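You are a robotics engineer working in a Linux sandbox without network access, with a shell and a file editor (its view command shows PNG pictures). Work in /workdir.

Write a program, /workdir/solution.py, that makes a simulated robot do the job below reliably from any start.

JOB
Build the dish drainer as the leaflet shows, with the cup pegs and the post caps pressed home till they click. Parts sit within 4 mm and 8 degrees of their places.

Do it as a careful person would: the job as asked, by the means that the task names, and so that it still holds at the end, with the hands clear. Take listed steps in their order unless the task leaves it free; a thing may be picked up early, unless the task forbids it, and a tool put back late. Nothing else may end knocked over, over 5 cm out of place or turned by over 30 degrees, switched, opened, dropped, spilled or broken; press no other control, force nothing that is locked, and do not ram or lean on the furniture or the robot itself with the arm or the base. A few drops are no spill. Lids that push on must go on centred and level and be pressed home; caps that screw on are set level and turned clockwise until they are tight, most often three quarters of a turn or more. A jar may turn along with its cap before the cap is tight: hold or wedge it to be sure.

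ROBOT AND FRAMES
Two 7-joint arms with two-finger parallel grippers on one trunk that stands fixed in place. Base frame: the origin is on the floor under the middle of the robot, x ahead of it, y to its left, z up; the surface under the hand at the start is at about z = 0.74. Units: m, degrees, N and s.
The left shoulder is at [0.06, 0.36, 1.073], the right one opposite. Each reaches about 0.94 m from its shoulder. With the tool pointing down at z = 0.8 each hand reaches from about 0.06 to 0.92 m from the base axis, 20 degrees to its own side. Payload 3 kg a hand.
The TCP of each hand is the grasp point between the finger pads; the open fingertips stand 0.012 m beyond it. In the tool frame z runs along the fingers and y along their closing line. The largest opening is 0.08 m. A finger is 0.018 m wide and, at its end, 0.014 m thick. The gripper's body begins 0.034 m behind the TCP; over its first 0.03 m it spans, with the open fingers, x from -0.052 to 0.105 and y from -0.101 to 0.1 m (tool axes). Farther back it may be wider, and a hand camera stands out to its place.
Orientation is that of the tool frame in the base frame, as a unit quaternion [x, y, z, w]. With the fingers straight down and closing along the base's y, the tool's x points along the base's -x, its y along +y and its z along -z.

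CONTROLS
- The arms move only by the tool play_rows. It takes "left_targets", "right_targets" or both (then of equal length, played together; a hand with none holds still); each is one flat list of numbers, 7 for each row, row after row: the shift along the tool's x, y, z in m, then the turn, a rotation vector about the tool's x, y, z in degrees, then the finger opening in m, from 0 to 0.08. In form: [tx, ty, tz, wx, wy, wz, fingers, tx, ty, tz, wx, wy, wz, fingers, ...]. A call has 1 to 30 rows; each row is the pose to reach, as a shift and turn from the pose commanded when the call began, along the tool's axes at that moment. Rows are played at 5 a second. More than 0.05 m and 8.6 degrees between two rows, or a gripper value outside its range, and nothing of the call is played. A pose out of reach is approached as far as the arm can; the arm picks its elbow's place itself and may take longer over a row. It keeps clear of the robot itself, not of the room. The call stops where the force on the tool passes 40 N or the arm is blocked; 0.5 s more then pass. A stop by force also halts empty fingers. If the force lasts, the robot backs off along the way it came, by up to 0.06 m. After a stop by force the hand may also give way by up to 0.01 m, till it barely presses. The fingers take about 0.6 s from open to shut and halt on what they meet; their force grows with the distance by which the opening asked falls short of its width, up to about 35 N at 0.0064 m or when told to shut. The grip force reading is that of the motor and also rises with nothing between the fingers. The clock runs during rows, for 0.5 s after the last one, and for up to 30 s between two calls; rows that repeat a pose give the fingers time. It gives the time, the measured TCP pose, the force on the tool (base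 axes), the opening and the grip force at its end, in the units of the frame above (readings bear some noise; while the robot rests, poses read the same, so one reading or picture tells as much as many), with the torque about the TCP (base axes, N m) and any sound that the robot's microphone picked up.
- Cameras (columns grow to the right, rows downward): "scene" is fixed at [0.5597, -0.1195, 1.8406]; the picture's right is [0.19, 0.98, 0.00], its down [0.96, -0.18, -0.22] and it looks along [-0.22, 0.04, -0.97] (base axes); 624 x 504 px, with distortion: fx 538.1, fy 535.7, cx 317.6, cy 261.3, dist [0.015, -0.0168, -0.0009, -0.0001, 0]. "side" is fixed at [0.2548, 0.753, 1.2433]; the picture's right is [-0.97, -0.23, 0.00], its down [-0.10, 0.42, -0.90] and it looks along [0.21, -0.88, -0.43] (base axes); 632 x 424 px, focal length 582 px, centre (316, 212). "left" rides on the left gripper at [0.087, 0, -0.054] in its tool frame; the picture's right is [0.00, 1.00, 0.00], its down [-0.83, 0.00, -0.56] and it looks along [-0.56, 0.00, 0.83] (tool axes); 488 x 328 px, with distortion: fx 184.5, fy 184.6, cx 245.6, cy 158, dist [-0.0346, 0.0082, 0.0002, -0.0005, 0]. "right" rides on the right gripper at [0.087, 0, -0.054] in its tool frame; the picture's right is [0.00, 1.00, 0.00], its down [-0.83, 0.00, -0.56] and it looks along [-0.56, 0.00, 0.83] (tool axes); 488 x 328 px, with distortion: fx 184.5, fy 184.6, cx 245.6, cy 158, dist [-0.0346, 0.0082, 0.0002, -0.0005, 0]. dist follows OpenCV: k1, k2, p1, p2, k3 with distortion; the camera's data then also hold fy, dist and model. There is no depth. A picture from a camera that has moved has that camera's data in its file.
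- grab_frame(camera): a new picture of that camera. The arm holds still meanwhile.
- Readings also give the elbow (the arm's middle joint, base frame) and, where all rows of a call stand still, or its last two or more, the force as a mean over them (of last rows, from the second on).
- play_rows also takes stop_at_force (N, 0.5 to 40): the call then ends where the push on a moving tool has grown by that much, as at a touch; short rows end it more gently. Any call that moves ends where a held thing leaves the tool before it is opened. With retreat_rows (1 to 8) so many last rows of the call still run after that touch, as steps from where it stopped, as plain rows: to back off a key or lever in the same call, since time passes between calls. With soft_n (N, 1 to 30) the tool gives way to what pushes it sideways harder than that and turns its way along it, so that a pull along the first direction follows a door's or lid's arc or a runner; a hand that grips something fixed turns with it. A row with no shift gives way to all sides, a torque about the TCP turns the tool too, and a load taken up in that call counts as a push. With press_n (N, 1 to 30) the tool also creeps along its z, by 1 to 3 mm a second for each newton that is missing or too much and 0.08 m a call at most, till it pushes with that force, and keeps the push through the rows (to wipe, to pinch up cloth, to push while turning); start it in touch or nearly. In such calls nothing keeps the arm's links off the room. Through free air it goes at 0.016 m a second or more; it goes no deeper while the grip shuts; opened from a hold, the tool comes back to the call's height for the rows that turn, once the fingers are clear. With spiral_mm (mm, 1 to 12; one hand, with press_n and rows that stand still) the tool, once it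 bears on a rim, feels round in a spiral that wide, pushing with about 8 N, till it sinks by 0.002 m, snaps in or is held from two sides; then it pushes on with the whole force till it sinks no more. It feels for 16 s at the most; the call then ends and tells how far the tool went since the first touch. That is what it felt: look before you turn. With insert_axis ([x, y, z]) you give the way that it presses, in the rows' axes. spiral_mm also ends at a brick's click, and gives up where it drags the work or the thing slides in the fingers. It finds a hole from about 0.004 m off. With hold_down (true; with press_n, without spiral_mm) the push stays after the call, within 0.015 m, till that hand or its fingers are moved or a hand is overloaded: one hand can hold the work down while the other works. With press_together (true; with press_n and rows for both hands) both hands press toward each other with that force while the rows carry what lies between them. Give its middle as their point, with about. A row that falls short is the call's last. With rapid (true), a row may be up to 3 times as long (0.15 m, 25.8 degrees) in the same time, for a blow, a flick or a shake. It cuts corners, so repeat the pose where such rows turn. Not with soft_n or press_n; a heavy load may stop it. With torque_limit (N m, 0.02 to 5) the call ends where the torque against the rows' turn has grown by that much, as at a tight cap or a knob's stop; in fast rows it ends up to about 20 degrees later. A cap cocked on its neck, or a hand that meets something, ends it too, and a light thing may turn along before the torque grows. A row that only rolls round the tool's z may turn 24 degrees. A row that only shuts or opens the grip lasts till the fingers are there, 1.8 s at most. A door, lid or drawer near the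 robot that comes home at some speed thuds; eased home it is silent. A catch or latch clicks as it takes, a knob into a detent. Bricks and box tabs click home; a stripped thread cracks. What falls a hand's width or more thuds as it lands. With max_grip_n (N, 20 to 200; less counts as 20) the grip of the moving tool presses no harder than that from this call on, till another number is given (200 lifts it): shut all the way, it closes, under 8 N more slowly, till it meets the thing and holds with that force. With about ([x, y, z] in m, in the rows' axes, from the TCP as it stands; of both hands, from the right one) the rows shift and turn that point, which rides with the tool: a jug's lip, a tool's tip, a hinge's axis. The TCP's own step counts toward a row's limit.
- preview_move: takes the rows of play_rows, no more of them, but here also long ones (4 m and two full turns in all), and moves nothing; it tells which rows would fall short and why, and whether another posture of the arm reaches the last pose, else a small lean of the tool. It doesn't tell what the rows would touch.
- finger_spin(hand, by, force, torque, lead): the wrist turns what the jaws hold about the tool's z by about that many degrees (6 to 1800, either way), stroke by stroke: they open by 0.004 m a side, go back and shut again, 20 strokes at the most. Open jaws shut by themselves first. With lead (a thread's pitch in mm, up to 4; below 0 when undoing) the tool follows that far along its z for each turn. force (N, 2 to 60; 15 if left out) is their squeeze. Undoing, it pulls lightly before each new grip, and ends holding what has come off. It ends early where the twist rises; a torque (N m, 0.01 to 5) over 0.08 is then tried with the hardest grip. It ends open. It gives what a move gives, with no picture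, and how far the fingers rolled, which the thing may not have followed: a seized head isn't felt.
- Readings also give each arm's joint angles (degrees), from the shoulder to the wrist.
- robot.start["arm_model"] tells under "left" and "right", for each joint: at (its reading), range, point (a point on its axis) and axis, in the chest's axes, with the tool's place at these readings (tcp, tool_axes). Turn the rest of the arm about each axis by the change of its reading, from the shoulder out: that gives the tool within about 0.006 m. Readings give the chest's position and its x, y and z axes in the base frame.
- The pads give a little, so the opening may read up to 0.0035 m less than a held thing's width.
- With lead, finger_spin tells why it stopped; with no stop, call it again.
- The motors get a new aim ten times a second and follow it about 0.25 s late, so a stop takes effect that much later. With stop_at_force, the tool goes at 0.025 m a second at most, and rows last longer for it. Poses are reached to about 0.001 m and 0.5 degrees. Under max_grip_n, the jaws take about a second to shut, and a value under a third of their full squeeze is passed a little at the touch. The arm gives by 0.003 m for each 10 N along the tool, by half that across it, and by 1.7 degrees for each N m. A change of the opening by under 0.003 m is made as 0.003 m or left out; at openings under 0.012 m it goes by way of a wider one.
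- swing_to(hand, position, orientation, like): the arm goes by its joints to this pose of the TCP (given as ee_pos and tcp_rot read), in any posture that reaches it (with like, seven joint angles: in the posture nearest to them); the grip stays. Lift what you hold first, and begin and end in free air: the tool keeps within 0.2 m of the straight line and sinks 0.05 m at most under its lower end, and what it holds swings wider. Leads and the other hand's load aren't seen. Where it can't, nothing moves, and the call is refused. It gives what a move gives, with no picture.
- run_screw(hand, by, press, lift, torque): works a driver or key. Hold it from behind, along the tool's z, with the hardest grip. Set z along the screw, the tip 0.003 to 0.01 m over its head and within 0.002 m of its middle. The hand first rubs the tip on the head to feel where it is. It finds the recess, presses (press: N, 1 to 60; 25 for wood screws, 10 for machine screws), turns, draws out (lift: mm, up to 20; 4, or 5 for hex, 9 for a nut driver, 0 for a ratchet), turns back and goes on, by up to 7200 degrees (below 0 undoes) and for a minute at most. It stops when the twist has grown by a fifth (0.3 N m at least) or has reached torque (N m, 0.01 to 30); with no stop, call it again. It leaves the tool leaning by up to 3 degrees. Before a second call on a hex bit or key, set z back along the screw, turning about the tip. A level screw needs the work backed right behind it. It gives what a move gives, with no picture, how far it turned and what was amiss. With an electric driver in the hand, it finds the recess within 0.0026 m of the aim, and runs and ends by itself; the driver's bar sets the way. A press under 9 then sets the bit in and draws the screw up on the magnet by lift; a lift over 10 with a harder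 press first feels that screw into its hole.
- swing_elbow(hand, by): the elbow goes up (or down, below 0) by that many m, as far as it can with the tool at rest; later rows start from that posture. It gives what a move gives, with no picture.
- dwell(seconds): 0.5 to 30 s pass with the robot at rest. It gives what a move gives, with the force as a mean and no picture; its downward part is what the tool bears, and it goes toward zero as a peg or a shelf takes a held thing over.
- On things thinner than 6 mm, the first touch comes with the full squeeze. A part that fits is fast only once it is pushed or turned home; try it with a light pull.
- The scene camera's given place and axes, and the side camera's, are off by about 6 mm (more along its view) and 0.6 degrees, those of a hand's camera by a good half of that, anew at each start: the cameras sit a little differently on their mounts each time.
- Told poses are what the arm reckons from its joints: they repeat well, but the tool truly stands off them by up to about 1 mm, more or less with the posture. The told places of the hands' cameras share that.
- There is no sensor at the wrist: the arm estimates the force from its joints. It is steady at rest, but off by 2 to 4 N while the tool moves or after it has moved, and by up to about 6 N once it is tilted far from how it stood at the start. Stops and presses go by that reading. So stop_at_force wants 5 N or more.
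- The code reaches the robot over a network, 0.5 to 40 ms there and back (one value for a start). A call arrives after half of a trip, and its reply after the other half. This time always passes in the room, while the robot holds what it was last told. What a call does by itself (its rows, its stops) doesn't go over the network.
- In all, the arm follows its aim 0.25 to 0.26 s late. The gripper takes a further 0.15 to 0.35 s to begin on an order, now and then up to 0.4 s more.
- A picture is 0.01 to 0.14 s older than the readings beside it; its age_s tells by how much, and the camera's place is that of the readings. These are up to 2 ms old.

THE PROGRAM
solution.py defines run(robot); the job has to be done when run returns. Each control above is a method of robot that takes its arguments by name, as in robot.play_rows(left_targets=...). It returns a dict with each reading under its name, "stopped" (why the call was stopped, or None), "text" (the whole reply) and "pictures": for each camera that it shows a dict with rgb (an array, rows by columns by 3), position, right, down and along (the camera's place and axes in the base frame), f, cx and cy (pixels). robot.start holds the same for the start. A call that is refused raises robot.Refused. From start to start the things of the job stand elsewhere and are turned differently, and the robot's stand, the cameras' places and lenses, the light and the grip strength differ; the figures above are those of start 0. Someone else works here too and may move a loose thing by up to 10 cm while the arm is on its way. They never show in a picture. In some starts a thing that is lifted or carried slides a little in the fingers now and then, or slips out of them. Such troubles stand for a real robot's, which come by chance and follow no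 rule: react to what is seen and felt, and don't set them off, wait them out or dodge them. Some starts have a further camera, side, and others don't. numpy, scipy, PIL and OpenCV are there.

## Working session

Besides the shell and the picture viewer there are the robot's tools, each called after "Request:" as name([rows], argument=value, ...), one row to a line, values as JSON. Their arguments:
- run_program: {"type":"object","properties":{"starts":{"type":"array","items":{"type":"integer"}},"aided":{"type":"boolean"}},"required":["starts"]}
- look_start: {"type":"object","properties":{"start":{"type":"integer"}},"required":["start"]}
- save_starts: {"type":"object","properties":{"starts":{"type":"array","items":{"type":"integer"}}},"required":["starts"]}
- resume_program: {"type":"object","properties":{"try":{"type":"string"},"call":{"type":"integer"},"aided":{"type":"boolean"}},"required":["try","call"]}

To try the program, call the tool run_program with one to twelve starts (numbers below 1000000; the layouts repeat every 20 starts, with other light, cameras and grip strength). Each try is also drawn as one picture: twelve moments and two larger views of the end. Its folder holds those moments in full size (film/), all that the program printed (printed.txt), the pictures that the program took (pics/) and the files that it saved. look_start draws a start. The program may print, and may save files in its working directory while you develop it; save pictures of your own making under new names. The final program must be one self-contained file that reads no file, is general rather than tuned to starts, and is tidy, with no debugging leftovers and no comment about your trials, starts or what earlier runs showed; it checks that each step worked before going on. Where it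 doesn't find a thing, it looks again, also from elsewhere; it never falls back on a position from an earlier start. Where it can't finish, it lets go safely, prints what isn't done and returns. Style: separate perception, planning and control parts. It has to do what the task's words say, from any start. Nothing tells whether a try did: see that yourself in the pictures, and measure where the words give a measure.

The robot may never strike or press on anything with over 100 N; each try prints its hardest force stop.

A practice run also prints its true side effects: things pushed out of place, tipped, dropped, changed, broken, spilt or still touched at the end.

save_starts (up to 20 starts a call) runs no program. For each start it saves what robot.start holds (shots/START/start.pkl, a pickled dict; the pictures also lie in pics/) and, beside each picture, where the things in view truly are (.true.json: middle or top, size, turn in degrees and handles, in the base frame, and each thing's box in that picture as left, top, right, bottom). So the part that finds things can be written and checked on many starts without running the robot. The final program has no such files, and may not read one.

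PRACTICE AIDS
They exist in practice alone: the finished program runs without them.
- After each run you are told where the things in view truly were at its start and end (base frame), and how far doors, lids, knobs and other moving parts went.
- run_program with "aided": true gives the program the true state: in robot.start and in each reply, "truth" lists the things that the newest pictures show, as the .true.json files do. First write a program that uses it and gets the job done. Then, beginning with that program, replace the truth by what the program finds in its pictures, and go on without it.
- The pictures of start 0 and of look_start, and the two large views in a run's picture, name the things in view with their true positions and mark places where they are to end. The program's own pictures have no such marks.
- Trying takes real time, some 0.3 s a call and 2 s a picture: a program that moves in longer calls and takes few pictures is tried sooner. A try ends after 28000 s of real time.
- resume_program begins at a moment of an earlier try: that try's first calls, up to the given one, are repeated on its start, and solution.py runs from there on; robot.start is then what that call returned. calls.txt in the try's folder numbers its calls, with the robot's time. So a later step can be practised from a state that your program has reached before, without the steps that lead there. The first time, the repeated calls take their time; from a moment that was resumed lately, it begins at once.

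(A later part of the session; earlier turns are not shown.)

```bash
cd /workdir; ls; ls dev runs; cat dev/p0_head.py dev/p1_models.py
```

```text
dev
pics
runs
shots
solution.py
start0
truth.py
dev:
ba0.py
explib.py
lib.py
mont.py
ov0.py
p0_head.py
p1_models.py
p2_perception.py
t1.py
vis0.py
x0.npy

runs:
002_start1
003_start0
004_start0
005_start0
006_start0
006_start1
006_start2
006_start3
006_start4
006_start5
006_start6
006_start7
006_start8
006_start9
"""Build the dish drainer: hoops, pegs, pots, posts, rails and caps, in the leaflet's order.

Perception fits models of the parts to the edges in the hand cameras' pictures.
Planning chooses the arm and a grasp that clears everything around it.
Control moves the arms, with guarded contacts. The job ties the three together.
Units are metres and degrees; a pose is a 4 x 4 matrix.
"""
import itertools
from collections import namedtuple

import cv2
import numpy as np
from scipy.spatial.transform import Rotation

# ---------------------------------------------------------------------------
# Geometry
# ---------------------------------------------------------------------------

MM = 0.001


def pose(x=0.0, y=0.0, z=0.0, yaw=0.0, pitch=0.0, roll=0.0):
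    result = np.eye(4)
    result[:3, :3] = Rotation.from_euler("ZYX", [yaw, pitch, roll], degrees=True).as_matrix()
    result[:3, 3] = x, y, z
    return result


def twist(vector):
    """The pose given by a shift and a rotation vector."""
    result = np.eye(4)
    result[:3, :3] = Rotation.from_rotvec(vector[3:], degrees=True).as_matrix()
    result[:3, 3] = vector[:3]
    return result


def difference(start, end):
    """The shift and rotation vector from start to end, in the axes of start."""
    step = inverse(start) @ end
    return np.r_[step[:3, 3], Rotation.from_matrix(step[:3, :3]).as_rotvec(degrees=True)]


def inverse(frame):
    return np.linalg.inv(frame)


def carry(frame, points):
    return np.asarray(points) @ frame[:3, :3].T + frame[:3, 3]


def shifted(frame, x=0.0, y=0.0, z=0.0):
    return pose(x, y, z) @ frame


def at_height(frame, z):
    return shifted(frame, z=z - frame[2, 3])


def heading(frame):
    return np.degrees(np.arctan2(frame[1, 0], frame[0, 0]))


def wrap(angle, period=360.0):
    return (angle + period / 2) % period - period / 2


def apart(one, other):
    """The level distance between two poses."""
    return np.linalg.norm(one[:2, 3] - other[:2, 3])


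def unit(vectors):
    return vectors / np.maximum(np.linalg.norm(vectors, axis=-1, keepdims=True), 1e-12)


def spaced(low, high, step):
    return np.linspace(low, high, max(2, int(np.ceil((high - low) / step)) + 1))


# ---------------------------------------------------------------------------
# Models of the things, in mm, each with its origin under its middle
# ---------------------------------------------------------------------------

# What tells an edge's inner side from its outer one: weights on red, green and blue.
LIGHT, DARK, BLUE, GREY, ANY = range(5)
CUES = np.array([[1, 1, 1], [-1, -1, -1], [-2, 0, 2], [-3, 0, 4.5], [0, 0, 0]]) / 3

Edges = namedtuple("Edges", "points along inward cue")


def joined(groups):
    return Edges(*(np.concatenate(column) for column in zip(*groups)))


def chosen(edges, mask):
    return Edges(*(column[mask] for column in edges))


def circle(radius, z, x=0.0, y=0.0, count=None):
    angles = np.linspace(0, 2 * np.pi, count or max(24, int(radius * 2)), endpoint=False)
    return np.c_[x + radius * np.cos(angles), y + radius * np.sin(angles), 0 * angles + z] * MM


def round_edge(radius, z, cue, x=0.0, y=0.0):
    points = circle(radius, z, x, y)
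    inward = unit(points.mean(0) - points)
    return Edges(points, np.cross(inward, [0, 0, 1]), inward, np.full(len(points), cue))


def polygon_edge(corners, cue, step):
    """Evenly spaced edge points round a closed convex polygon."""
    sides = np.roll(corners, -1, 0) - corners
    lengths = np.linalg.norm(sides, axis=1)
    ends = np.cumsum(lengths)
    places = np.arange(step / 2, ends[-1], step)
    side = np.searchsorted(ends, places)
    along = unit(sides[side])
    points = corners[side] + along * (places - ends[side] + lengths[side])[:, None]
    inward = corners.mean(0) - points
    inward -= along * (inward * along).sum(1, keepdims=True)
    return Edges(points, along, unit(inward), np.full(len(points), cue))


def square_edge(length_x, length_y, z, cue):
    corners = np.array([[i * length_x / 2, j * length_y / 2, z]
                        for i, j in ((1, 1), (-1, 1), (-1, -1), (1, -1))])
    return polygon_edge(corners * MM, cue, 5 * MM)


def turned(*profile, x=0.0, y=0.0):
    """Surface points of a convex body of revolution, from (radius, height) pairs."""
    rings = []
    for (r0, z0), (r1, z1) in zip(profile, profile[1:]):
        for z in spaced(z0, z1, 6):
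            rings.append(circle(np.interp(z, [z0, z1], [r0, r1]), z, x, y, 32))
    return np.concatenate(rings)


def block(length_x, length_y, height):
    """Points on the top of a box and round its foot."""
    top = [[x, y, height] for x in spaced(-length_x / 2, length_x / 2, 6)
           for y in spaced(-length_y / 2, length_y / 2, 6)]
    return np.r_[np.array(top) * MM, square_edge(length_x, length_y, 0, ANY).points]


def silhouette(solid, eye, cue):
    rays = solid - eye
    ahead = unit(rays.mean(0))
    across = np.linalg.svd(ahead[None])[2][1:]
    flat = rays @ across.T / np.maximum(rays @ ahead, MM)[:, None]
    hull = cv2.convexHull(flat.astype(np.float32), returnPoints=False).ravel()
    return polygon_edge(solid[hull], cue, 2 * MM)


class Shape:
    """Convex solids, for clearance and occlusion, and the edges that a camera sees of them.

    Lines are fixed edges; contours are (solid, cue, lowest, highest) for silhouettes;
    mark is a flat outline, as seen from above, by which the thing is searched for.
    """

    def __init__(self, name, solids, lines=(), contours=(), mark=None, symmetry=0):
        self.name, self.solids, self.lines, self.contours = name, solids, list(lines), contours
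        self.mark, self.symmetry = mark, symmetry
        self.cloud = np.concatenate(solids)
        self.height = self.cloud[:, 2].max()

    def edges(self, eye):
        groups = list(self.lines)
        for solid, cue, lowest, highest in self.contours:
            edges = silhouette(solid, eye, cue)
            heights = edges.points[:, 2] / MM
            groups.append(chosen(edges, (heights >= lowest) & (heights <= highest)))
        return joined(groups)


def places(xs, ys, z):
    return [pose(x * MM, y * MM, z * MM) for y in ys for x in xs]


def base_shape():
    sockets = ([(x, y, 28.2, 7.3, 5.2) for x in (-42, 42) for y in (38, 72, 106, 140)]
               + [(x, y, 25.4, 9.7, 7.1) for x in (-38, 38) for y in (-62, -4)]
               + [(x, y, 30.0, 9.9, 7.0) for x in (-82, 82) for y in (-165, 165)]
               + [(x, -126, 20.5, 32.2, 27.6) for x in (-34, 34)])
    lines = []
    for x, y, z, outer, inner in sockets:
        lines += [round_edge(outer, z, LIGHT, x, y), round_edge(inner, z, DARK, x, y)]
    solids = [block(200, 364, 16)]
    solids += [turned((outer, 16), (outer, z), x=x, y=y) for x, y, z, outer, _ in sockets]
    return Shape("base", solids, lines, mark=square_edge(200, 364, 14, GREY), symmetry=360)


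def hoop_shape():
    lying = pose(z=87.5 * MM, pitch=90)
    sleeve = carry(lying, turned((5.7, -25), (6.5, -24), (6.5, 24), (5.7, 25)))
    legs = [turned((2.3, 0), (3.3, 1), (3.3, 72), x=x) for x in (-42, 42)]
    bends = [np.r_[circle(3.3, 72, 42 * side), circle(3.3, 87, 37 * side), circle(3.3, 91, 25 * side)]
             for side in (-1, 1)]
    contours = [(sleeve, LIGHT, 0, 100)] + [(leg, ANY, 0, 68) for leg in legs]
    return Shape("plate hoop", [sleeve] + legs + bends, contours=contours, symmetry=180)


def peg_shape():
    stem, collar = turned((6.5, 17), (6.5, 93.5), (3.5, 96)), turned((9, 14), (9, 17))
    return Shape("cup peg", [stem, collar, turned((4, 0), (4, 14))],
                 contours=[(stem, BLUE, 26, 100), (collar, BLUE, 0, 100)])


def post_shape():
    shaft, pin = turned((8, 19), (8, 104)), turned((4, 104), (4, 128), (2.2, 130))
    return Shape("corner post", [shaft, pin, turned((4, 0), (4, 19))],
                 lines=[round_edge(8, 104, LIGHT), round_edge(4, 128, LIGHT)],
                 contours=[(shaft, ANY, 0, 98), (pin, ANY, 112, 125)])


def pot_shape():
    wall = turned((27, 0), (27, 100))
    rim = [round_edge(27, 100, LIGHT), round_edge(24, 100, DARK)]
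    return Shape("cutlery pot", [wall], rim, [(wall, ANY, 20, 90)], mark=joined(rim))


def rail_shape():
    top = square_edge(19, 354, 14, LIGHT)
    holes = [round_edge(4.8, 14, DARK, y=y) for y in (-165, 165)]
    return Shape("side rail", [block(19, 354, 14)], [top] + holes, mark=top, symmetry=180)


def cap_shape():
    body = turned((11.5, 0), (11.5, 15.5), (8.5, 18))
    return Shape("post cap", [body], contours=[(body, DARK, 0, 20)], mark=round_edge(12.5, 10, DARK))


def rack_shape():
    top = square_edge(110, 176, 18, GREY)
    return Shape("rack", [block(110, 176, 18)], [top], mark=top, symmetry=180)


BASE, RACK = base_shape(), rack_shape()
HOOP, PEG, POT, POST, RAIL, CAP = (hoop_shape(), peg_shape(), pot_shape(), post_shape(),
                                   rail_shape(), cap_shape())

# Where the parts stand in their racks, and where the leaflet wants them on the base.
RACK_ROW = (-69, -23, 23, 69)
IN_RACK = {HOOP: places([0], RACK_ROW, 4), PEG: places([-35], RACK_ROW, 4),
           POST: places([35], RACK_ROW, 4)}
ON_BASE = {HOOP: places([0], (140, 106, 72, 38), 10), PEG: places((38, -38), (-4, -62), 10.7),
           POT: places((34, -34), [-126], 10), POST: places((82, -82), (-165, 165), 11),
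           RAIL: places((82, -82), [0], 115), CAP: places((82, -82), (-165, 165), 129)}

# The tool pointing down, and its camera's nominal place on it.
DOWN = pose(pitch=180)
CAMERA = pose(0.0866, 0, -0.0538, pitch=-34.23) @ pose(yaw=90)


def hand_boxes(opening):
    """The hand as boxes (lowest and highest corner) in the tool frame, the fingers first."""
    half = opening / 2 / MM
    boxes = []
    for width, inner, outer, low, high in ((9, 0, 14.5, -7, 12), (9, 2, 20, -16, -7), (11, 7, 26, -34, -16)):
        boxes += [[(-width, half + inner, low), (width, half + outer, high)],
                  [(-width, -half - outer, low), (width, -half - inner, high)]]
    boxes += [[(-34, -103, -130), (34, 103, -34)], [(-52, -40, -130), (0, 40, -34)],
              [(0, -26, -110), (106, 26, -34)], [(-60, -60, -300), (60, 60, -110)]]
    return np.array(boxes) * MM
```

```bash
cd /workdir; cat dev/p2_perception.py dev/lib.py dev/mont.py dev/t1.py
```

```text
# ---------------------------------------------------------------------------
# Perception
# ---------------------------------------------------------------------------

Fit = namedtuple("Fit", "pose support count")

# How far a thing may be off a guess: its shift in m and its turn in degrees.
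FLAT = np.array([0.02, 0.02, 1e-5, 1e-3, 1e-3, 10.0])
ROUND = np.array([0.02, 0.02, 1e-5, 1e-3, 1e-3, 1e-3])
TABLE_AREA = (0.14, 0.96, -0.82, 0.58)
MAP_STEP = 0.002


class View:
    """A picture with its camera; opening is that of the fingers which stand in it, if any."""

    def __init__(self, picture, mount=np.eye(4), opening=None):
        axes = np.column_stack([picture["right"], picture["down"], picture["along"]])
        self.told = np.eye(4)
        self.told[:3, :3] = Rotation.from_matrix(axes).as_matrix()
        self.told[:3, 3] = picture["position"]
        self.rgb = picture["rgb"].astype(np.float32)
        self.size = np.array(self.rgb.shape[1::-1])
        self.focal = np.array([picture["f"], picture.get("fy", picture["f"])])
        self.centre = np.array([picture["cx"], picture["cy"]])
        self.distortion = picture.get("dist", np.zeros(5))
        self.opening = opening
        self.remount(mount)

    def remount(self, mount):
        self.frame = self.told @ mount
        self.eye = self.frame[:3, 3]
        self.free = np.zeros(self.rgb.shape[:2], np.uint8)
        self.free[4:-4, 4:-4] = 1
        if self.opening is not None:
            boxes = hand_boxes(self.opening)[:6]
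            palm = np.array([[-0.02, -0.1, -0.04], [0.019, 0.1, -0.034]])
            for box in [*boxes, palm]:
                self.paint(self.free, carry(self.tool, list(itertools.product(*box.T))), 0)

    @property
    def tool(self):
        return self.told @ inverse(CAMERA)

    def project(self, points, frame=None):
        frame = self.frame if frame is None else frame
        local = (points - frame[:3, 3]) @ frame[:3, :3]
        flat = np.clip(local[..., :2] / np.maximum(local[..., 2:], 1e-4), -3, 3)
        x, y = flat[..., 0], flat[..., 1]
        k1, k2, p1, p2, k3 = self.distortion
        r2 = np.minimum(x * x + y * y, 4)
        gain = 1 + r2 * (k1 + r2 * (k2 + r2 * k3))
        bent = np.stack([x * gain + 2 * p1 * x * y + p2 * (r2 + 2 * x * x),
                         y * gain + p1 * (r2 + 2 * y * y) + 2 * p2 * x * y], -1)
        return bent * self.focal + self.centre

    def depth(self, points):
        return (points - self.eye) @ self.frame[:3, 2]

    def paint(self, image, solid, value):
        """Fill the outline of a convex solid, with a small margin."""
        solid = solid[self.depth(solid) > 0.005]
        if len(solid):
            hull = cv2.convexHull(np.round(self.project(solid)).astype(np.int32))
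            cv2.fillConvexPoly(image, hull, value)
            cv2.polylines(image, [hull], True, value, 3)

    def cover(self, solids):
        """For each pixel, the depth of the nearest of these solids."""
        nearest = np.where(self.free, np.inf, -np.inf).astype(np.float32)
        for solid in solids:
            layer = np.full(nearest.shape, np.inf, np.float32)
            self.paint(layer, solid, float(self.depth(solid).min()))
            np.minimum(nearest, layer, out=nearest)
        return nearest

    def sees(self, points, cover):
        pixels = np.clip(np.round(self.project(points)), 0, self.size - 1).astype(int)
        depth = self.depth(points)
        return (depth > 0.02) & (cover[pixels[:, 1], pixels[:, 0]] > depth - 0.01)

    def sample(self, pixels, image=None):
        image = self.rgb if image is None else image
        return cv2.remap(image, pixels.astype(np.float32), None, cv2.INTER_CUBIC)

    def visible_edges(self, shape, place, cover):
        """The model's edge points in view, with their pixels and inward normals in the picture."""
        edges = shape.edges(carry(inverse(place), self.eye))
        edges = chosen(edges, self.sees(carry(place, edges.points), cover))
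        pixels = self.project(carry(place, edges.points))
        along = self.project(carry(place, edges.points + edges.along * 1e-4)) - pixels
        inward = self.project(carry(place, edges.points + edges.inward * 1e-4)) - pixels
        normals = unit(along[:, ::-1] * [1, -1])
        return edges, pixels, normals * np.where((normals * inward).sum(1, keepdims=True) < 0, -1, 1)


def contrast(inner, outer, cue):
    """How strongly the colours on the two sides speak for an edge of this kind."""
    step = inner - outer
    signed = np.einsum("n...c,nc->n...", step, CUES[cue])
    unsigned = np.sqrt((step ** 2).mean(-1))
    is_any = (cue == ANY).reshape(-1, *[1] * (signed.ndim - 1))
    return np.where(is_any, unsigned, signed)


def trace(view, pixels, normals, cue, reach):
    """Along each normal: the offset of the best edge in pixels, and whether it is a clear one."""
    steps = np.arange(-reach - 1, reach + 1.01, 0.25)
    colours = view.sample(pixels[:, None] + steps[:, None] * normals[:, None])
    response = contrast(colours[:, 6:], colours[:, :-6], cue)
    steps = steps[3:-3]
    peaks = np.zeros(response.shape, bool)
    peaks[:, 1:-1] = (response[:, 1:-1] >= response[:, :-2]) & (response[:, 1:-1] > response[:, 2:])
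    ranked = np.where(peaks, response * np.exp(-0.5 * (steps / reach) ** 2), -np.inf)
    best, rows = np.clip(ranked.argmax(1), 1, len(steps) - 2), np.arange(len(pixels))
    before, peak, after = (response[rows, best + k] for k in (-1, 0, 1))
    offsets = steps[best] + 0.125 * (before - after) / np.minimum(before - 2 * peak + after, -1e-6)
    clear = peaks[rows, best] & (peak > 2.5 + 0.03 * colours.mean((1, 2)))
    return np.where(clear, offsets, 0.0), clear


def adjust(residuals, values, spread):
    """One robust Gauss-Newton step on pixel residuals, with a prior that draws the values to zero."""
    now = residuals(values)
    slopes = np.stack([residuals(values + step) - now for step in np.diag(spread) * 1e-3], 1) * 1e3
    change = np.zeros(len(values))
    for scale in (2.0, 1.0, 0.5, 0.4, 0.4):
        weights = 4 / (1 + ((now + slopes @ change) / scale) ** 2)
        normal = slopes.T @ (slopes * weights[:, None]) + np.eye(len(values))
        change = -np.linalg.solve(normal, slopes.T @ (weights * now) + values / spread)
    return values + change * spread


def match(view, shape, place, cover, reach):
    """Model points, their normals, the edge pixels found for them, and the count of points tried."""
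    edges, pixels, normals = view.visible_edges(shape, place, cover)
    if not len(pixels):
        return edges.points, normals, pixels, 0
    offsets, clear = trace(view, pixels, normals, edges.cue, reach)
    found = pixels + offsets[:, None] * normals
    return edges.points[clear], normals[clear], found[clear], len(pixels)


def scan(view, shape, guess, cover, radius, turns=(0,)):
    """The level shift and turn of the guess that puts the most contrast on the model's edges."""
    step = np.clip(0.7 * np.linalg.norm(guess[:3, 3] - view.eye) / view.focal[0], 0.0006, 0.002)
    line = spaced(-radius, radius, step)
    shifts = np.array([(x, y, 0) for x in line for y in line if np.hypot(x, y) <= radius])
    best_score, best = -np.inf, guess
    for turn in turns:
        place = guess @ pose(yaw=turn)
        edges, _, normals = view.visible_edges(shape, place, cover)
        if len(normals) < 8:
            continue
        keep = slice(None, None, 1 + len(normals) // 300)
        edges, normals = chosen(edges, keep), normals[keep, None]
        pixels = view.project(carry(place, edges.points)[:, None] + shifts)
        inner, outer = view.sample(pixels + 0.8 * normals), view.sample(pixels - 0.8 * normals)
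        strength = contrast(inner, outer, edges.cue) / (20 + (inner + outer).mean(-1) / 2)
        scores = np.tanh(3 * strength).mean(0)
        if scores.max() > best_score:
            best_score, best = scores.max(), shifted(place, *shifts[scores.argmax()])
    return best


def fit(views, shape, guess, spread=None, solids=(), radius=0.0, turns=(0,)):
    """Refine a pose on the pictures' edges. Support is the share of visible edge that agrees."""
    if spread is None:
        spread = FLAT if shape.symmetry else ROUND
    covers = [view.cover(solids) for view in views]
    if radius:
        guess = scan(views[0], shape, guess, covers[0], radius, turns)
    values = np.zeros(6)
    for reach in (2.5, 1.5, 1.25, 1.25):
        matches = [match(view, shape, guess @ twist(values), cover, reach)
                   for view, cover in zip(views, covers)]

        def residuals(trial):
            return np.concatenate([((view.project(carry(guess @ twist(trial), points)) - found) * normals).sum(1)
                                   for view, (points, normals, found, _) in zip(views, matches)])

        values = adjust(residuals, values, spread)
    tried = sum(entry[3] for entry in matches)
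    return Fit(guess @ twist(values), (np.abs(residuals(values)) < 0.8).sum() / max(tried, 1), tried)


def spot(view, shape, table, turns=(0,), most=8, least=0.3):
    """Rough poses of a thing standing on the table: its mark, sought in a map drawn from the picture."""
    x0, x1, y0, y1 = TABLE_AREA
    xs, ys = np.arange(x0, x1, MAP_STEP), np.arange(y0, y1, MAP_STEP)
    grid = np.stack(np.broadcast_arrays(xs[:, None], ys, table + shape.mark.points[0, 2]), -1)
    pixels = view.project(grid)
    valid = cv2.erode(view.sample(pixels, view.free), np.ones((3, 3))) * (view.depth(grid) > 0.02)
    colours = cv2.GaussianBlur(view.sample(pixels), (0, 0), 0.6)
    cue = shape.mark.cue[0]
    slopes = np.stack(np.gradient(colours @ CUES[cue].astype(np.float32)))
    slopes *= valid / (np.linalg.norm(slopes, axis=0) + 2 + 0.04 * colours.mean(-1))
    signs = np.where(shape.mark.cue == cue, 1, -1)[:, None]
    half = int(np.linalg.norm(shape.mark.points[:, :2], axis=1).max() / MAP_STEP) + 2
    best, best_turn = np.full(valid.shape, -np.inf), np.zeros(valid.shape)
    for turn in turns:
        cells = np.round(carry(pose(yaw=turn), shape.mark.points)[:, :2] / MAP_STEP).astype(int) + half
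        kernel = np.zeros((2 * half + 1, 2 * half + 1, 2), np.float32)
        np.add.at(kernel, tuple(cells.T), (carry(pose(yaw=turn), shape.mark.inward) * signs)[:, :2] / len(cells))
        score = sum(cv2.filter2D(slopes[k], -1, kernel[..., k], borderType=cv2.BORDER_CONSTANT) for k in (0, 1))
        best_turn[score > best] = turn
        np.maximum(best, score, out=best)
    rows, columns = np.nonzero((best > least) & (best >= cv2.dilate(best, np.ones((11, 11)))))
    order = np.argsort(-best[rows, columns])[:most]
    return [pose(xs[i], ys[j], table, best_turn[i, j]) for i, j in zip(rows[order], columns[order])]


def calibrate(views, base):
    """The camera's true seat on its hand, and the base's pose, from several views of the base."""
    spread = np.r_[[0.003] * 3, [0.5] * 3, 0.02, 0.02, 0.003, 1e-3, 1e-3, 10, [0.0003] * 3 * len(views)]
    loose = np.array([0.02, 0.02, 0.004, 0.5, 0.5, 5])
    singles = [fit([view], BASE, base, loose, radius=0.012) for view in views]
    good = [(view, single.pose) for view, single in zip(views, singles) if single.support > 0.4]
    matches = [match(view, BASE, place, view.cover(()), 1.25) for view, place in good]
    if len(good) < 3:
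        return None, base
    values = np.zeros(len(spread))

    def residuals(trial):
        mount, place, rows = twist(trial[:6]), base @ twist(trial[6:12]), []
        for (view, _), (points, normals, found, _), slack in zip(good, matches, trial[12:].reshape(-1, 3)):
            pixels = view.project(carry(place, points) + slack, view.told @ mount)
            rows.append(((pixels - found) * normals).sum(1))
        return np.concatenate(rows)

    for _ in range(4):
        values = adjust(residuals, values, spread)
    return twist(values[:6]), base @ twist(values[6:12])

import pickle,glob,sys,time
exec(''.join(open(f).read() for f in sorted(glob.glob('/workdir/dev/p[0-3]_*.py'))))
from mont import mont
np.set_printoptions(precision=4,suppress=True,linewidth=200)
def ld(f): return pickle.load(open(f,'rb'))
def lv(f,mount=np.eye(4)):
    p=ld(f); return View(p,mount,p.get('w'))
def draw(view,items,sc=2,solids=(),crop=None):
    im=cv2.resize(np.clip(view.rgb,0,255).astype(np.uint8)[:,:,::-1],None,fx=sc,fy=sc,interpolation=cv2.INTER_CUBIC)
    cov=view.cover(solids)
    for sh,pl in items:
        e,px,n=view.visible_edges(sh,pl,cov)
        if len(px)==0: continue
        off,cl=trace(view,px,n,e.cue,1.25)
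        for p,o,c in zip(px,off,cl):
            q=(p+.5)*sc-.5
            cv2.circle(im,(int(round(q[0]*8)),int(round(q[1]*8))),8 if sc>2 else 4,(0,255,0) if c and abs(o)<.8 else (0,0,255),-1,cv2.LINE_AA,3)
    if crop: im=im[crop[2]*sc:crop[3]*sc,crop[0]*sc:crop[1]*sc]
    return im
def xy(T): return '(%.4f %.4f %.4f %.1f)'%(*T[:3,3],heading(T))
import sys,pickle,cv2,numpy as np
def load(f):
    if f.endswith('.pkl'): return pickle.load(open(f,'rb'))['rgb'][:,:,::-1].copy()
    return cv2.imread(f)
def mont(ims,cols,sc,out,labels=None):
    ims=[cv2.resize(i,None,fx=sc,fy=sc,interpolation=cv2.INTER_CUBIC) for i in ims]
    h=max(i.shape[0] for i in ims); w=max(i.shape[1] for i in ims)
    rows=(len(ims)+cols-1)//cols
    M=np.zeros((rows*h,cols*w,3),np.uint8)
    for k,i in enumerate(ims):
        if i.ndim==2: i=cv2.cvtColor(i,cv2.COLOR_GRAY2BGR)
        if labels: cv2.putText(i,str(labels[k]),(3,14),0,0.5,(0,255,255),1)
        M[k//cols*h:k//cols*h+i.shape[0],k%cols*w:k%cols*w+i.shape[1]]=i
    cv2.imwrite(out,M)
if __name__=='__main__':
    mont([load(f) for f in sys.argv[3:]],int(sys.argv[1]),float(sys.argv[2]),'/workdir/pics/a.png',[f.split('/')[-1] for f in sys.argv[3:]])
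from lib import *
for i in range(10):
    D=f'../runs/006_start{i}/'; T=ld(D+'truth.pkl'); tb=[t for t in T if t['name']=='drainer base'][0]
    t=time.time(); v=lv(D+'rs1.pkl')
    c=spot(v,BASE,.74,range(-90,90,3),3); t1=time.time()-t
    fs=[fit([v],BASE,g@pose(yaw=k),radius=.01,turns=(-1.5,0,1.5)) for g in c[:2] for k in(0,180)]
    b=max(fs,key=lambda f:f.support)
    print(i,tb['centre'],tb['yaw']+90,[round(f.support,2) for f in fs],xy(b.pose),round(t1,1),round(time.time()-t,1))
    for s in 'rl':
        V=[lv(D+s+n+'.pkl') for n in['c0','c1','c2','c3','c4']]
        t=time.time(); m,bb=calibrate(V,b.pose); d=difference(np.eye(4),m)
        for v in V: v.remount(m)
        fs=[fit([v],BASE,bb) for v in V]
        off=np.mean([ld(D+s+n+'.pkl')['tcp']-v.tool[:3,3] for n,v in zip(['c0','c1','c2','c3','c4'],V)],0)
        print('   ',s,xy(bb),'tcpoff',np.round(off*1e3,1),np.round(d[:3]*1e3,1),np.round(d[3:],2),[round(float(f.support),2) for f in fs],np.round([apart(f.pose,bb)*1e3 for f in fs],2),round(time.time()-t,1))
```

```bash
cd /workdir; cat dev/explib.py; cat solution.py; cat truth.py; python3 truth.py | head -80
```

```text
import numpy as np, cv2, pickle, time
from scipy.spatial.transform import Rotation as Rot
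DOWN = Rot.from_quat([0,1,0,0]).as_matrix()
def down(yaw=0., pitch=0.):
    return Rot.from_euler('z',yaw,degrees=True).as_matrix() @ Rot.from_euler('y',pitch,degrees=True).as_matrix() @ DOWN
class Arm:
    def __init__(s, robot, side):
        s.r=robot; s.side=side; s.take(robot.start); s.open=0.08; s.cp=s.p.copy(); s.cR=s.R.copy()
    def take(s,r):
        s.last=r; s.p=np.array(r[s.side+'_ee_pos']); s.R=Rot.from_quat(r[s.side+'_tcp_rot']).as_matrix()
        s.f=np.array(r[s.side+'_contact_force']); s.w=r[s.side+'_gripper_width']; s.q=r[s.side+'_joint angles']
    def go(s,p=None,R=None,open=None,step=0.045,hold=0,**kw):
        p=s.cp if p is None else np.array(p,float); R=s.cR if R is None else R
        if open is not None: s.open=open
        while True:
            d=s.cR.T@(p-s.cp); w=Rot.from_matrix(s.cR.T@R).as_rotvec(degrees=True)
            n=max(1,int(np.ceil(max(np.linalg.norm(d)/step,np.linalg.norm(w)/8))))
            m=min(n,30-hold)
            rows=[]
            for k in list(range(1,m+1))+[m]*hold: rows+=[*(d*k/n),*(w*k/n),s.open]
            r=s.r.play_rows(**{s.side+'_targets':[float(x) for x in rows]},**kw)
            s.take(r)
            if r['stopped']:
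                s.cp=s.p.copy(); s.cR=s.R.copy(); return r
            s.cp=s.cp+s.cR@d*m/n; s.cR=s.cR@Rot.from_rotvec(w*m/n,degrees=True).as_matrix()
            if m==n: return r
    def snap(s,name,cam=None):
        r=s.r.grab_frame(camera=cam or s.side)
        pic=dict(r['pictures'][cam or s.side]); pic['tcp']=s.p; pic['R']=s.R; pic['w']=s.w
        pickle.dump(pic,open(name+'.pkl','wb')); return pic
import numpy as np, cv2, pickle, time
from scipy.spatial.transform import Rotation as Rot
DOWN = Rot.from_quat([0,1,0,0]).as_matrix()
def down(yaw=0., pitch=0.):
    return Rot.from_euler('z',yaw,degrees=True).as_matrix() @ Rot.from_euler('y',pitch,degrees=True).as_matrix() @ DOWN
class Arm:
    def __init__(s, robot, side):
        s.r=robot; s.side=side; s.take(robot.start); s.open=0.08; s.cp=s.p.copy(); s.cR=s.R.copy()
    def take(s,r):
        s.last=r; s.p=np.array(r[s.side+'_ee_pos']); s.R=Rot.from_quat(r[s.side+'_tcp_rot']).as_matrix()
        s.f=np.array(r[s.side+'_contact_force']); s.w=r[s.side+'_gripper_width']; s.q=r[s.side+'_joint angles']
    def go(s,p=None,R=None,open=None,step=0.045,hold=0,**kw):
        p=s.cp if p is None else np.array(p,float); R=s.cR if R is None else R
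        if open is not None: s.open=open
        while True:
            d=s.cR.T@(p-s.cp); w=Rot.from_matrix(s.cR.T@R).as_rotvec(degrees=True)
            n=max(1,int(np.ceil(max(np.linalg.norm(d)/step,np.linalg.norm(w)/8))))
            m=min(n,30-hold)
            rows=[]
            for k in list(range(1,m+1))+[m]*hold: rows+=[*(d*k/n),*(w*k/n),s.open]
            r=s.r.play_rows(**{s.side+'_targets':[float(x) for x in rows]},**kw)
            s.take(r)
            if r['stopped']:
                s.cp=s.p.copy(); s.cR=s.R.copy(); return r
            s.cp=s.cp+s.cR@d*m/n; s.cR=s.cR@Rot.from_rotvec(w*m/n,degrees=True).as_matrix()
            if m==n: return r
    def snap(s,name,cam=None):
        r=s.r.grab_frame(camera=cam or s.side)
        pic=dict(r['pictures'][cam or s.side]); pic['tcp']=s.p; pic['R']=s.R; pic['w']=s.w
        pickle.dump(pic,open(name+'.pkl','wb')); return pic
MOUNT=np.array([0.0866,0,-0.054])
def run(robot):
    L=Arm(robot,'left'); R=Arm(robot,'right')
    T=robot.start['truth']; T=T['things'] if isinstance(T,dict) else T
    pickle.dump(T,open('truth.pkl','wb'))
    base=[t for t in T if t['name']=='drainer base'][0]; c=np.array(base['centre']); c[2]=0
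    def cam(A,p,Rm,name):
        r=A.go(np.array(p)-Rm@MOUNT,Rm,hold=1); pic=A.snap(name); pic['cp']=A.cp; pic['cR']=A.cR; pickle.dump(pic,open(name+'.pkl','wb'))
        if r['stopped'] or np.linalg.norm(A.p-A.cp)>0.002: print(name,r['stopped'],A.p,A.cp,A.q)
    for A in (L,R): A.go(np.r_[A.cp[:2],1.08],open=0.0)
    L.go([0.38,0.68,1.08]); R.go([0.38,-0.68,1.08]); R.snap('scene','scene')
    for A,ys in ((R,(-0.45,-0.15)),(L,(0.2,-0.05))):
        s=A.side[0]
        for k,y in enumerate(ys): cam(A,[0.48,y,1.15],down(0,25),f'{s}s{k}')
        sg=1 if s=='r' else -1
        cam(A,c+[0,0,1.02],down(0,30),s+'c0')
        cam(A,c+[-0.07,0,0.96],down(0,0),s+'c1')
        cam(A,c+[0,-0.09*sg,0.96],down(90*sg,0),s+'c2')
        cam(A,c+[-0.045,0.08*sg,0.96],down(-60*sg,0),s+'c3')
        cam(A,c+[-0.05,0.04,0.90],down(0,0),s+'c4')
        A.go(np.r_[A.cp[:2],1.08]); A.go([0.38,-0.68*sg,1.08],down())
import json,glob,pickle,numpy as np
def things(i):
    out=[]
    for f in glob.glob(f'/workdir/shots/{i}/pics/*.true.json'):
        for t in json.load(open(f))['things']:
            if not any(o['name']==t['name'] and o['centre']==t['centre'] for o in out): out.append(t)
    return out
if __name__=='__main__':
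  for i in range(20):
    s=pickle.load(open(f'shots/{i}/start.pkl','rb'))
    print('==',i,list(s['pictures']),'L',s['left_ee_pos'],'R',s['right_ee_pos'],'cam',s['pictures']['scene']['position'],s['pictures']['scene']['f'],s['chest position'])
    T=things(i)
    for n in sorted(set(t['name'] for t in T)):
        print('  ',n,' '.join(f"({t['centre'][0]:.3f},{t['centre'][1]:.3f},{t['yaw']:.0f})" for t in sorted(T,key=lambda t:t['centre'][1]) if t['name']==n), [t['foot_top_z'] for t in T if t['name']==n][0])
== 0 ['scene', 'right', 'left', 'side'] L [0.6149, 0.2923, 1.0459] R [0.5749, -0.1878, 0.9966] cam [ 0.5597 -0.1195  1.8406] 538.1 [-0.0001, -0.0001, 1.0731]
   corner post (0.536,0.131,-90) (0.536,0.177,-90) (0.536,0.223,-90) (0.536,0.269,-90) [0.744, 0.874]
   cup peg (0.466,0.223,-90) (0.466,0.269,-90) [0.744, 0.84]
   cutlery pot (0.418,-0.504,91) (0.367,-0.387,-129) [0.74, 0.84]
   drainer base (0.497,-0.105,-91) [0.74, 0.77]
   plate hoop (0.516,-0.489,-90) (0.516,-0.443,-90) (0.516,-0.397,-90) (0.516,-0.351,-90) [0.744, 0.838]
   post cap (0.371,0.180,-102) [0.74, 0.758]
   side rail (0.293,-0.209,-87) (0.338,-0.111,-91) [0.74, 0.754]
== 1 ['scene', 'right', 'left', 'side'] L [0.4801, 0.0701, 0.98] R [0.599, -0.3227, 1.0437] cam [ 0.3479 -0.2861  1.8359] 615.2 [0.0, -0.0002, 1.0729]
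   corner post (0.536,-0.019,-90) (0.536,0.027,-90) (0.536,0.073,-90) (0.536,0.119,-90) [0.744, 0.874]
   cup peg (0.466,0.073,-90) (0.466,0.119,-90) [0.744, 0.84]
   cutlery pot (0.314,-0.611,3) (0.402,-0.552,-57) [0.74, 0.84]
   drainer base (0.498,-0.256,-96) [0.74, 0.77]
   plate hoop (0.516,-0.639,-90) (0.516,-0.593,-90) (0.516,-0.547,-90) (0.516,-0.501,-90) [0.744, 0.838]
   post cap (0.357,0.069,150) [0.74, 0.758]
   side rail (0.353,-0.260,-90) (0.301,-0.244,-85) [0.74, 0.754]
== 2 ['scene', 'right', 'left', 'side'] L [0.4743, 0.2255, 0.981] R [0.4734, -0.2047, 1.0352] cam [ 0.2281 -0.1421  1.8623] 550.4 [-0.0002, -0.0001, 1.073]
   corner post (0.536,0.081,-90) (0.536,0.127,-90) (0.536,0.173,-90) (0.536,0.219,-90) [0.744, 0.874]
   cup peg (0.466,0.173,-90) (0.466,0.219,-90) [0.744, 0.84]
   cutlery pot (0.648,-0.465,160) (0.379,-0.404,0) [0.74, 0.84]
   drainer base (0.500,-0.155,-85) [0.74, 0.77]
   plate hoop (0.516,-0.539,-90) (0.516,-0.493,-90) (0.516,-0.447,-90) (0.516,-0.401,-90) [0.744, 0.838]
   post cap (0.369,0.093,-127) [0.74, 0.758]
   side rail (0.290,-0.201,-95) (0.355,-0.139,-89) [0.74, 0.754]
== 3 ['scene', 'right', 'left', 'side'] L [0.4837, 0.2648, 1.0685] R [0.5905, -0.1228, 0.9976] cam [ 0.5576 -0.0481  2.2238] 692.5 [-0.0001, -0.0, 1.0731]
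   corner post (0.586,0.181,-90) (0.586,0.227,-90) (0.586,0.273,-90) (0.586,0.319,-90) [0.744, 0.874]
   cup peg (0.516,0.273,-90) (0.516,0.319,-90) [0.744, 0.84]
   cutlery pot (0.408,-0.451,-4) (0.418,-0.371,-70) [0.74, 0.84]
   drainer base (0.535,-0.078,-92) [0.74, 0.77]
   plate hoop (0.566,-0.439,-90) (0.566,-0.393,-90) (0.566,-0.347,-90) (0.566,-0.301,-90) [0.744, 0.838]
   post cap (0.441,0.169,51) [0.74, 0.758]
   side rail (0.331,-0.141,-89) (0.390,-0.053,-94) [0.74, 0.754]
== 4 ['scene', 'right', 'left', 'side'] L [0.5275, 0.2765, 0.9774] R [0.4953, -0.1885, 0.9787] cam [ 0.7647 -0.0793  1.77  ] 538.4 [-0.0003, -0.0001, 1.0729]
   corner post (0.536,0.081,-90) (0.536,0.127,-90) (0.536,0.173,-90) (0.536,0.219,-90) [0.744, 0.874]
   cup peg (0.466,0.173,-90) (0.466,0.219,-90) [0.744, 0.84]
   cutlery pot (0.320,-0.498,68) (0.354,-0.404,86) [0.74, 0.84]
   drainer base (0.514,-0.183,-91) [0.74, 0.77]
   plate hoop (0.516,-0.539,-90) (0.516,-0.493,-90) (0.516,-0.447,-90) (0.516,-0.401,-90) [0.744, 0.838]
   post cap (0.408,0.106,-18) [0.74, 0.758]
   side rail (0.295,-0.224,-91) (0.341,-0.115,-89) [0.74, 0.754]
== 5 ['scene', 'right', 'left', 'side'] L [0.4742, 0.1999, 1.0829] R [0.5573, -0.1397, 1.0046] cam [ 0.5498 -0.0497  1.7937] 546.5 [0.0, 0.0002, 1.0731]
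   corner post (0.536,0.081,-90) (0.536,0.127,-90) (0.536,0.173,-90) (0.536,0.219,-90) [0.744, 0.874]
   cup peg (0.466,0.173,-90) (0.466,0.219,-90) [0.744, 0.84]
   cutlery pot (0.315,-0.531,174) (0.301,-0.445,20) [0.74, 0.84]
   drainer base (0.495,-0.157,-89) [0.74, 0.77]
   plate hoop (0.516,-0.539,-90) (0.516,-0.493,-90) (0.516,-0.447,-90) (0.516,-0.401,-90) [0.744, 0.838]
   post cap (0.392,0.255,79) [0.74, 0.758]
   side rail (0.358,-0.129,-88) (0.299,-0.054,-86) [0.74, 0.754]
== 6 ['scene', 'right', 'left', 'side'] L [0.5708, 0.3736, 1.043] R [0.6809, -0.1328, 0.9836] cam [0.1702 0.1513 1.8983] 601.2 [-0.0001, 0.0, 1.0731]
   corner post (0.536,0.131,-90) (0.536,0.177,-90) (0.536,0.223,-90) (0.536,0.269,-90) [0.744, 0.874]
   cup peg (0.466,0.223,-90) (0.466,0.269,-90) [0.744, 0.84]
   cutlery pot (0.353,-0.523,-119) (0.309,-0.422,168) [0.74, 0.84]
   drainer base (0.487,-0.127,-92) [0.74, 0.77]
   plate hoop (0.516,-0.489,-90) (0.516,-0.443,-90) (0.516,-0.397,-90) (0.516,-0.351,-90) [0.744, 0.838]
   post cap (0.362,0.304,38) [0.74, 0.758]
   side rail (0.285,-0.133,-86) (0.347,-0.086,-88) [0.74, 0.754]
== 7 ['scene', 'right', 'left', 'side'] L [0.4362, 0.3105, 1.0404] R [0.5145, -0.115, 1.0758] cam [ 0.4417 -0.041   2.1835] 670.4 [0.0002, -0.0001, 1.073]
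   corner post (0.536,0.131,-90) (0.536,0.177,-90) (0.536,0.223,-90) (0.536,0.269,-90) [0.744, 0.874]
   cup peg (0.466,0.223,-90) (0.466,0.269,-90) [0.744, 0.84]
   cutlery pot (0.355,-0.490,128) (0.403,-0.408,-88) [0.74, 0.84]
   drainer base (0.497,-0.096,-85) [0.74, 0.77]
   plate hoop (0.516,-0.489,-90) (0.516,-0.443,-90) (0.516,-0.397,-90) (0.516,-0.351,-90) [0.744, 0.838]
   post cap (0.362,0.132,-160) [0.74, 0.758]
   side rail (0.353,-0.110,-90) (0.311,-0.085,-92) [0.74, 0.754]
== 8 ['scene', 'right', 'left', 'side'] L [0.4189, 0.3599, 1.0158] R [0.6869, -0.0225, 0.9933] cam [0.3502 0.2131 1.8528] 545.7 [-0.0001, -0.0002, 1.073]
   corner post (0.636,0.181,-90) (0.636,0.227,-90) (0.636,0.273,-90) (0.636,0.319,-90) [0.744, 0.874]
   cup peg (0.566,0.273,-90) (0.566,0.319,-90) [0.744, 0.84]
   cutlery pot (0.387,-0.466,61) (0.459,-0.339,56) [0.74, 0.84]
   drainer base (0.598,-0.052,-95) [0.74, 0.77]
   plate hoop (0.616,-0.439,-90) (0.616,-0.393,-90) (0.616,-0.347,-90) (0.616,-0.301,-90) [0.744, 0.838]
   post cap (0.735,0.219,127) [0.74, 0.758]
   side rail (0.381,-0.108,-92) (0.432,-0.003,-92) [0.74, 0.754]
== 9 ['scene', 'right', 'left', 'side'] L [0.5294, 0.1042, 1.022] R [0.5212, -0.2847, 1.0284] cam [ 0.7152 -0.3378  1.7838] 515.8 [0.0002, 0.0001, 1.0729]
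   corner post (0.586,0.031,-90) (0.586,0.077,-90) (0.586,0.123,-90) (0.586,0.169,-90) [0.744, 0.874]
   cup peg (0.516,0.123,-90) (0.516,0.169,-90) [0.744, 0.84]
   cutlery pot (0.456,-0.523,112) (0.350,-0.485,-176) [0.74, 0.84]
   drainer base (0.527,-0.247,-92) [0.74, 0.77]
   plate hoop (0.566,-0.589,-90) (0.566,-0.543,-90) (0.566,-0.497,-90) (0.566,-0.451,-90) [0.744, 0.838]
   post cap (0.411,0.166,157) [0.74, 0.758]
   side rail (0.392,-0.240,88) (0.339,-0.159,-94) [0.74, 0.754]
```

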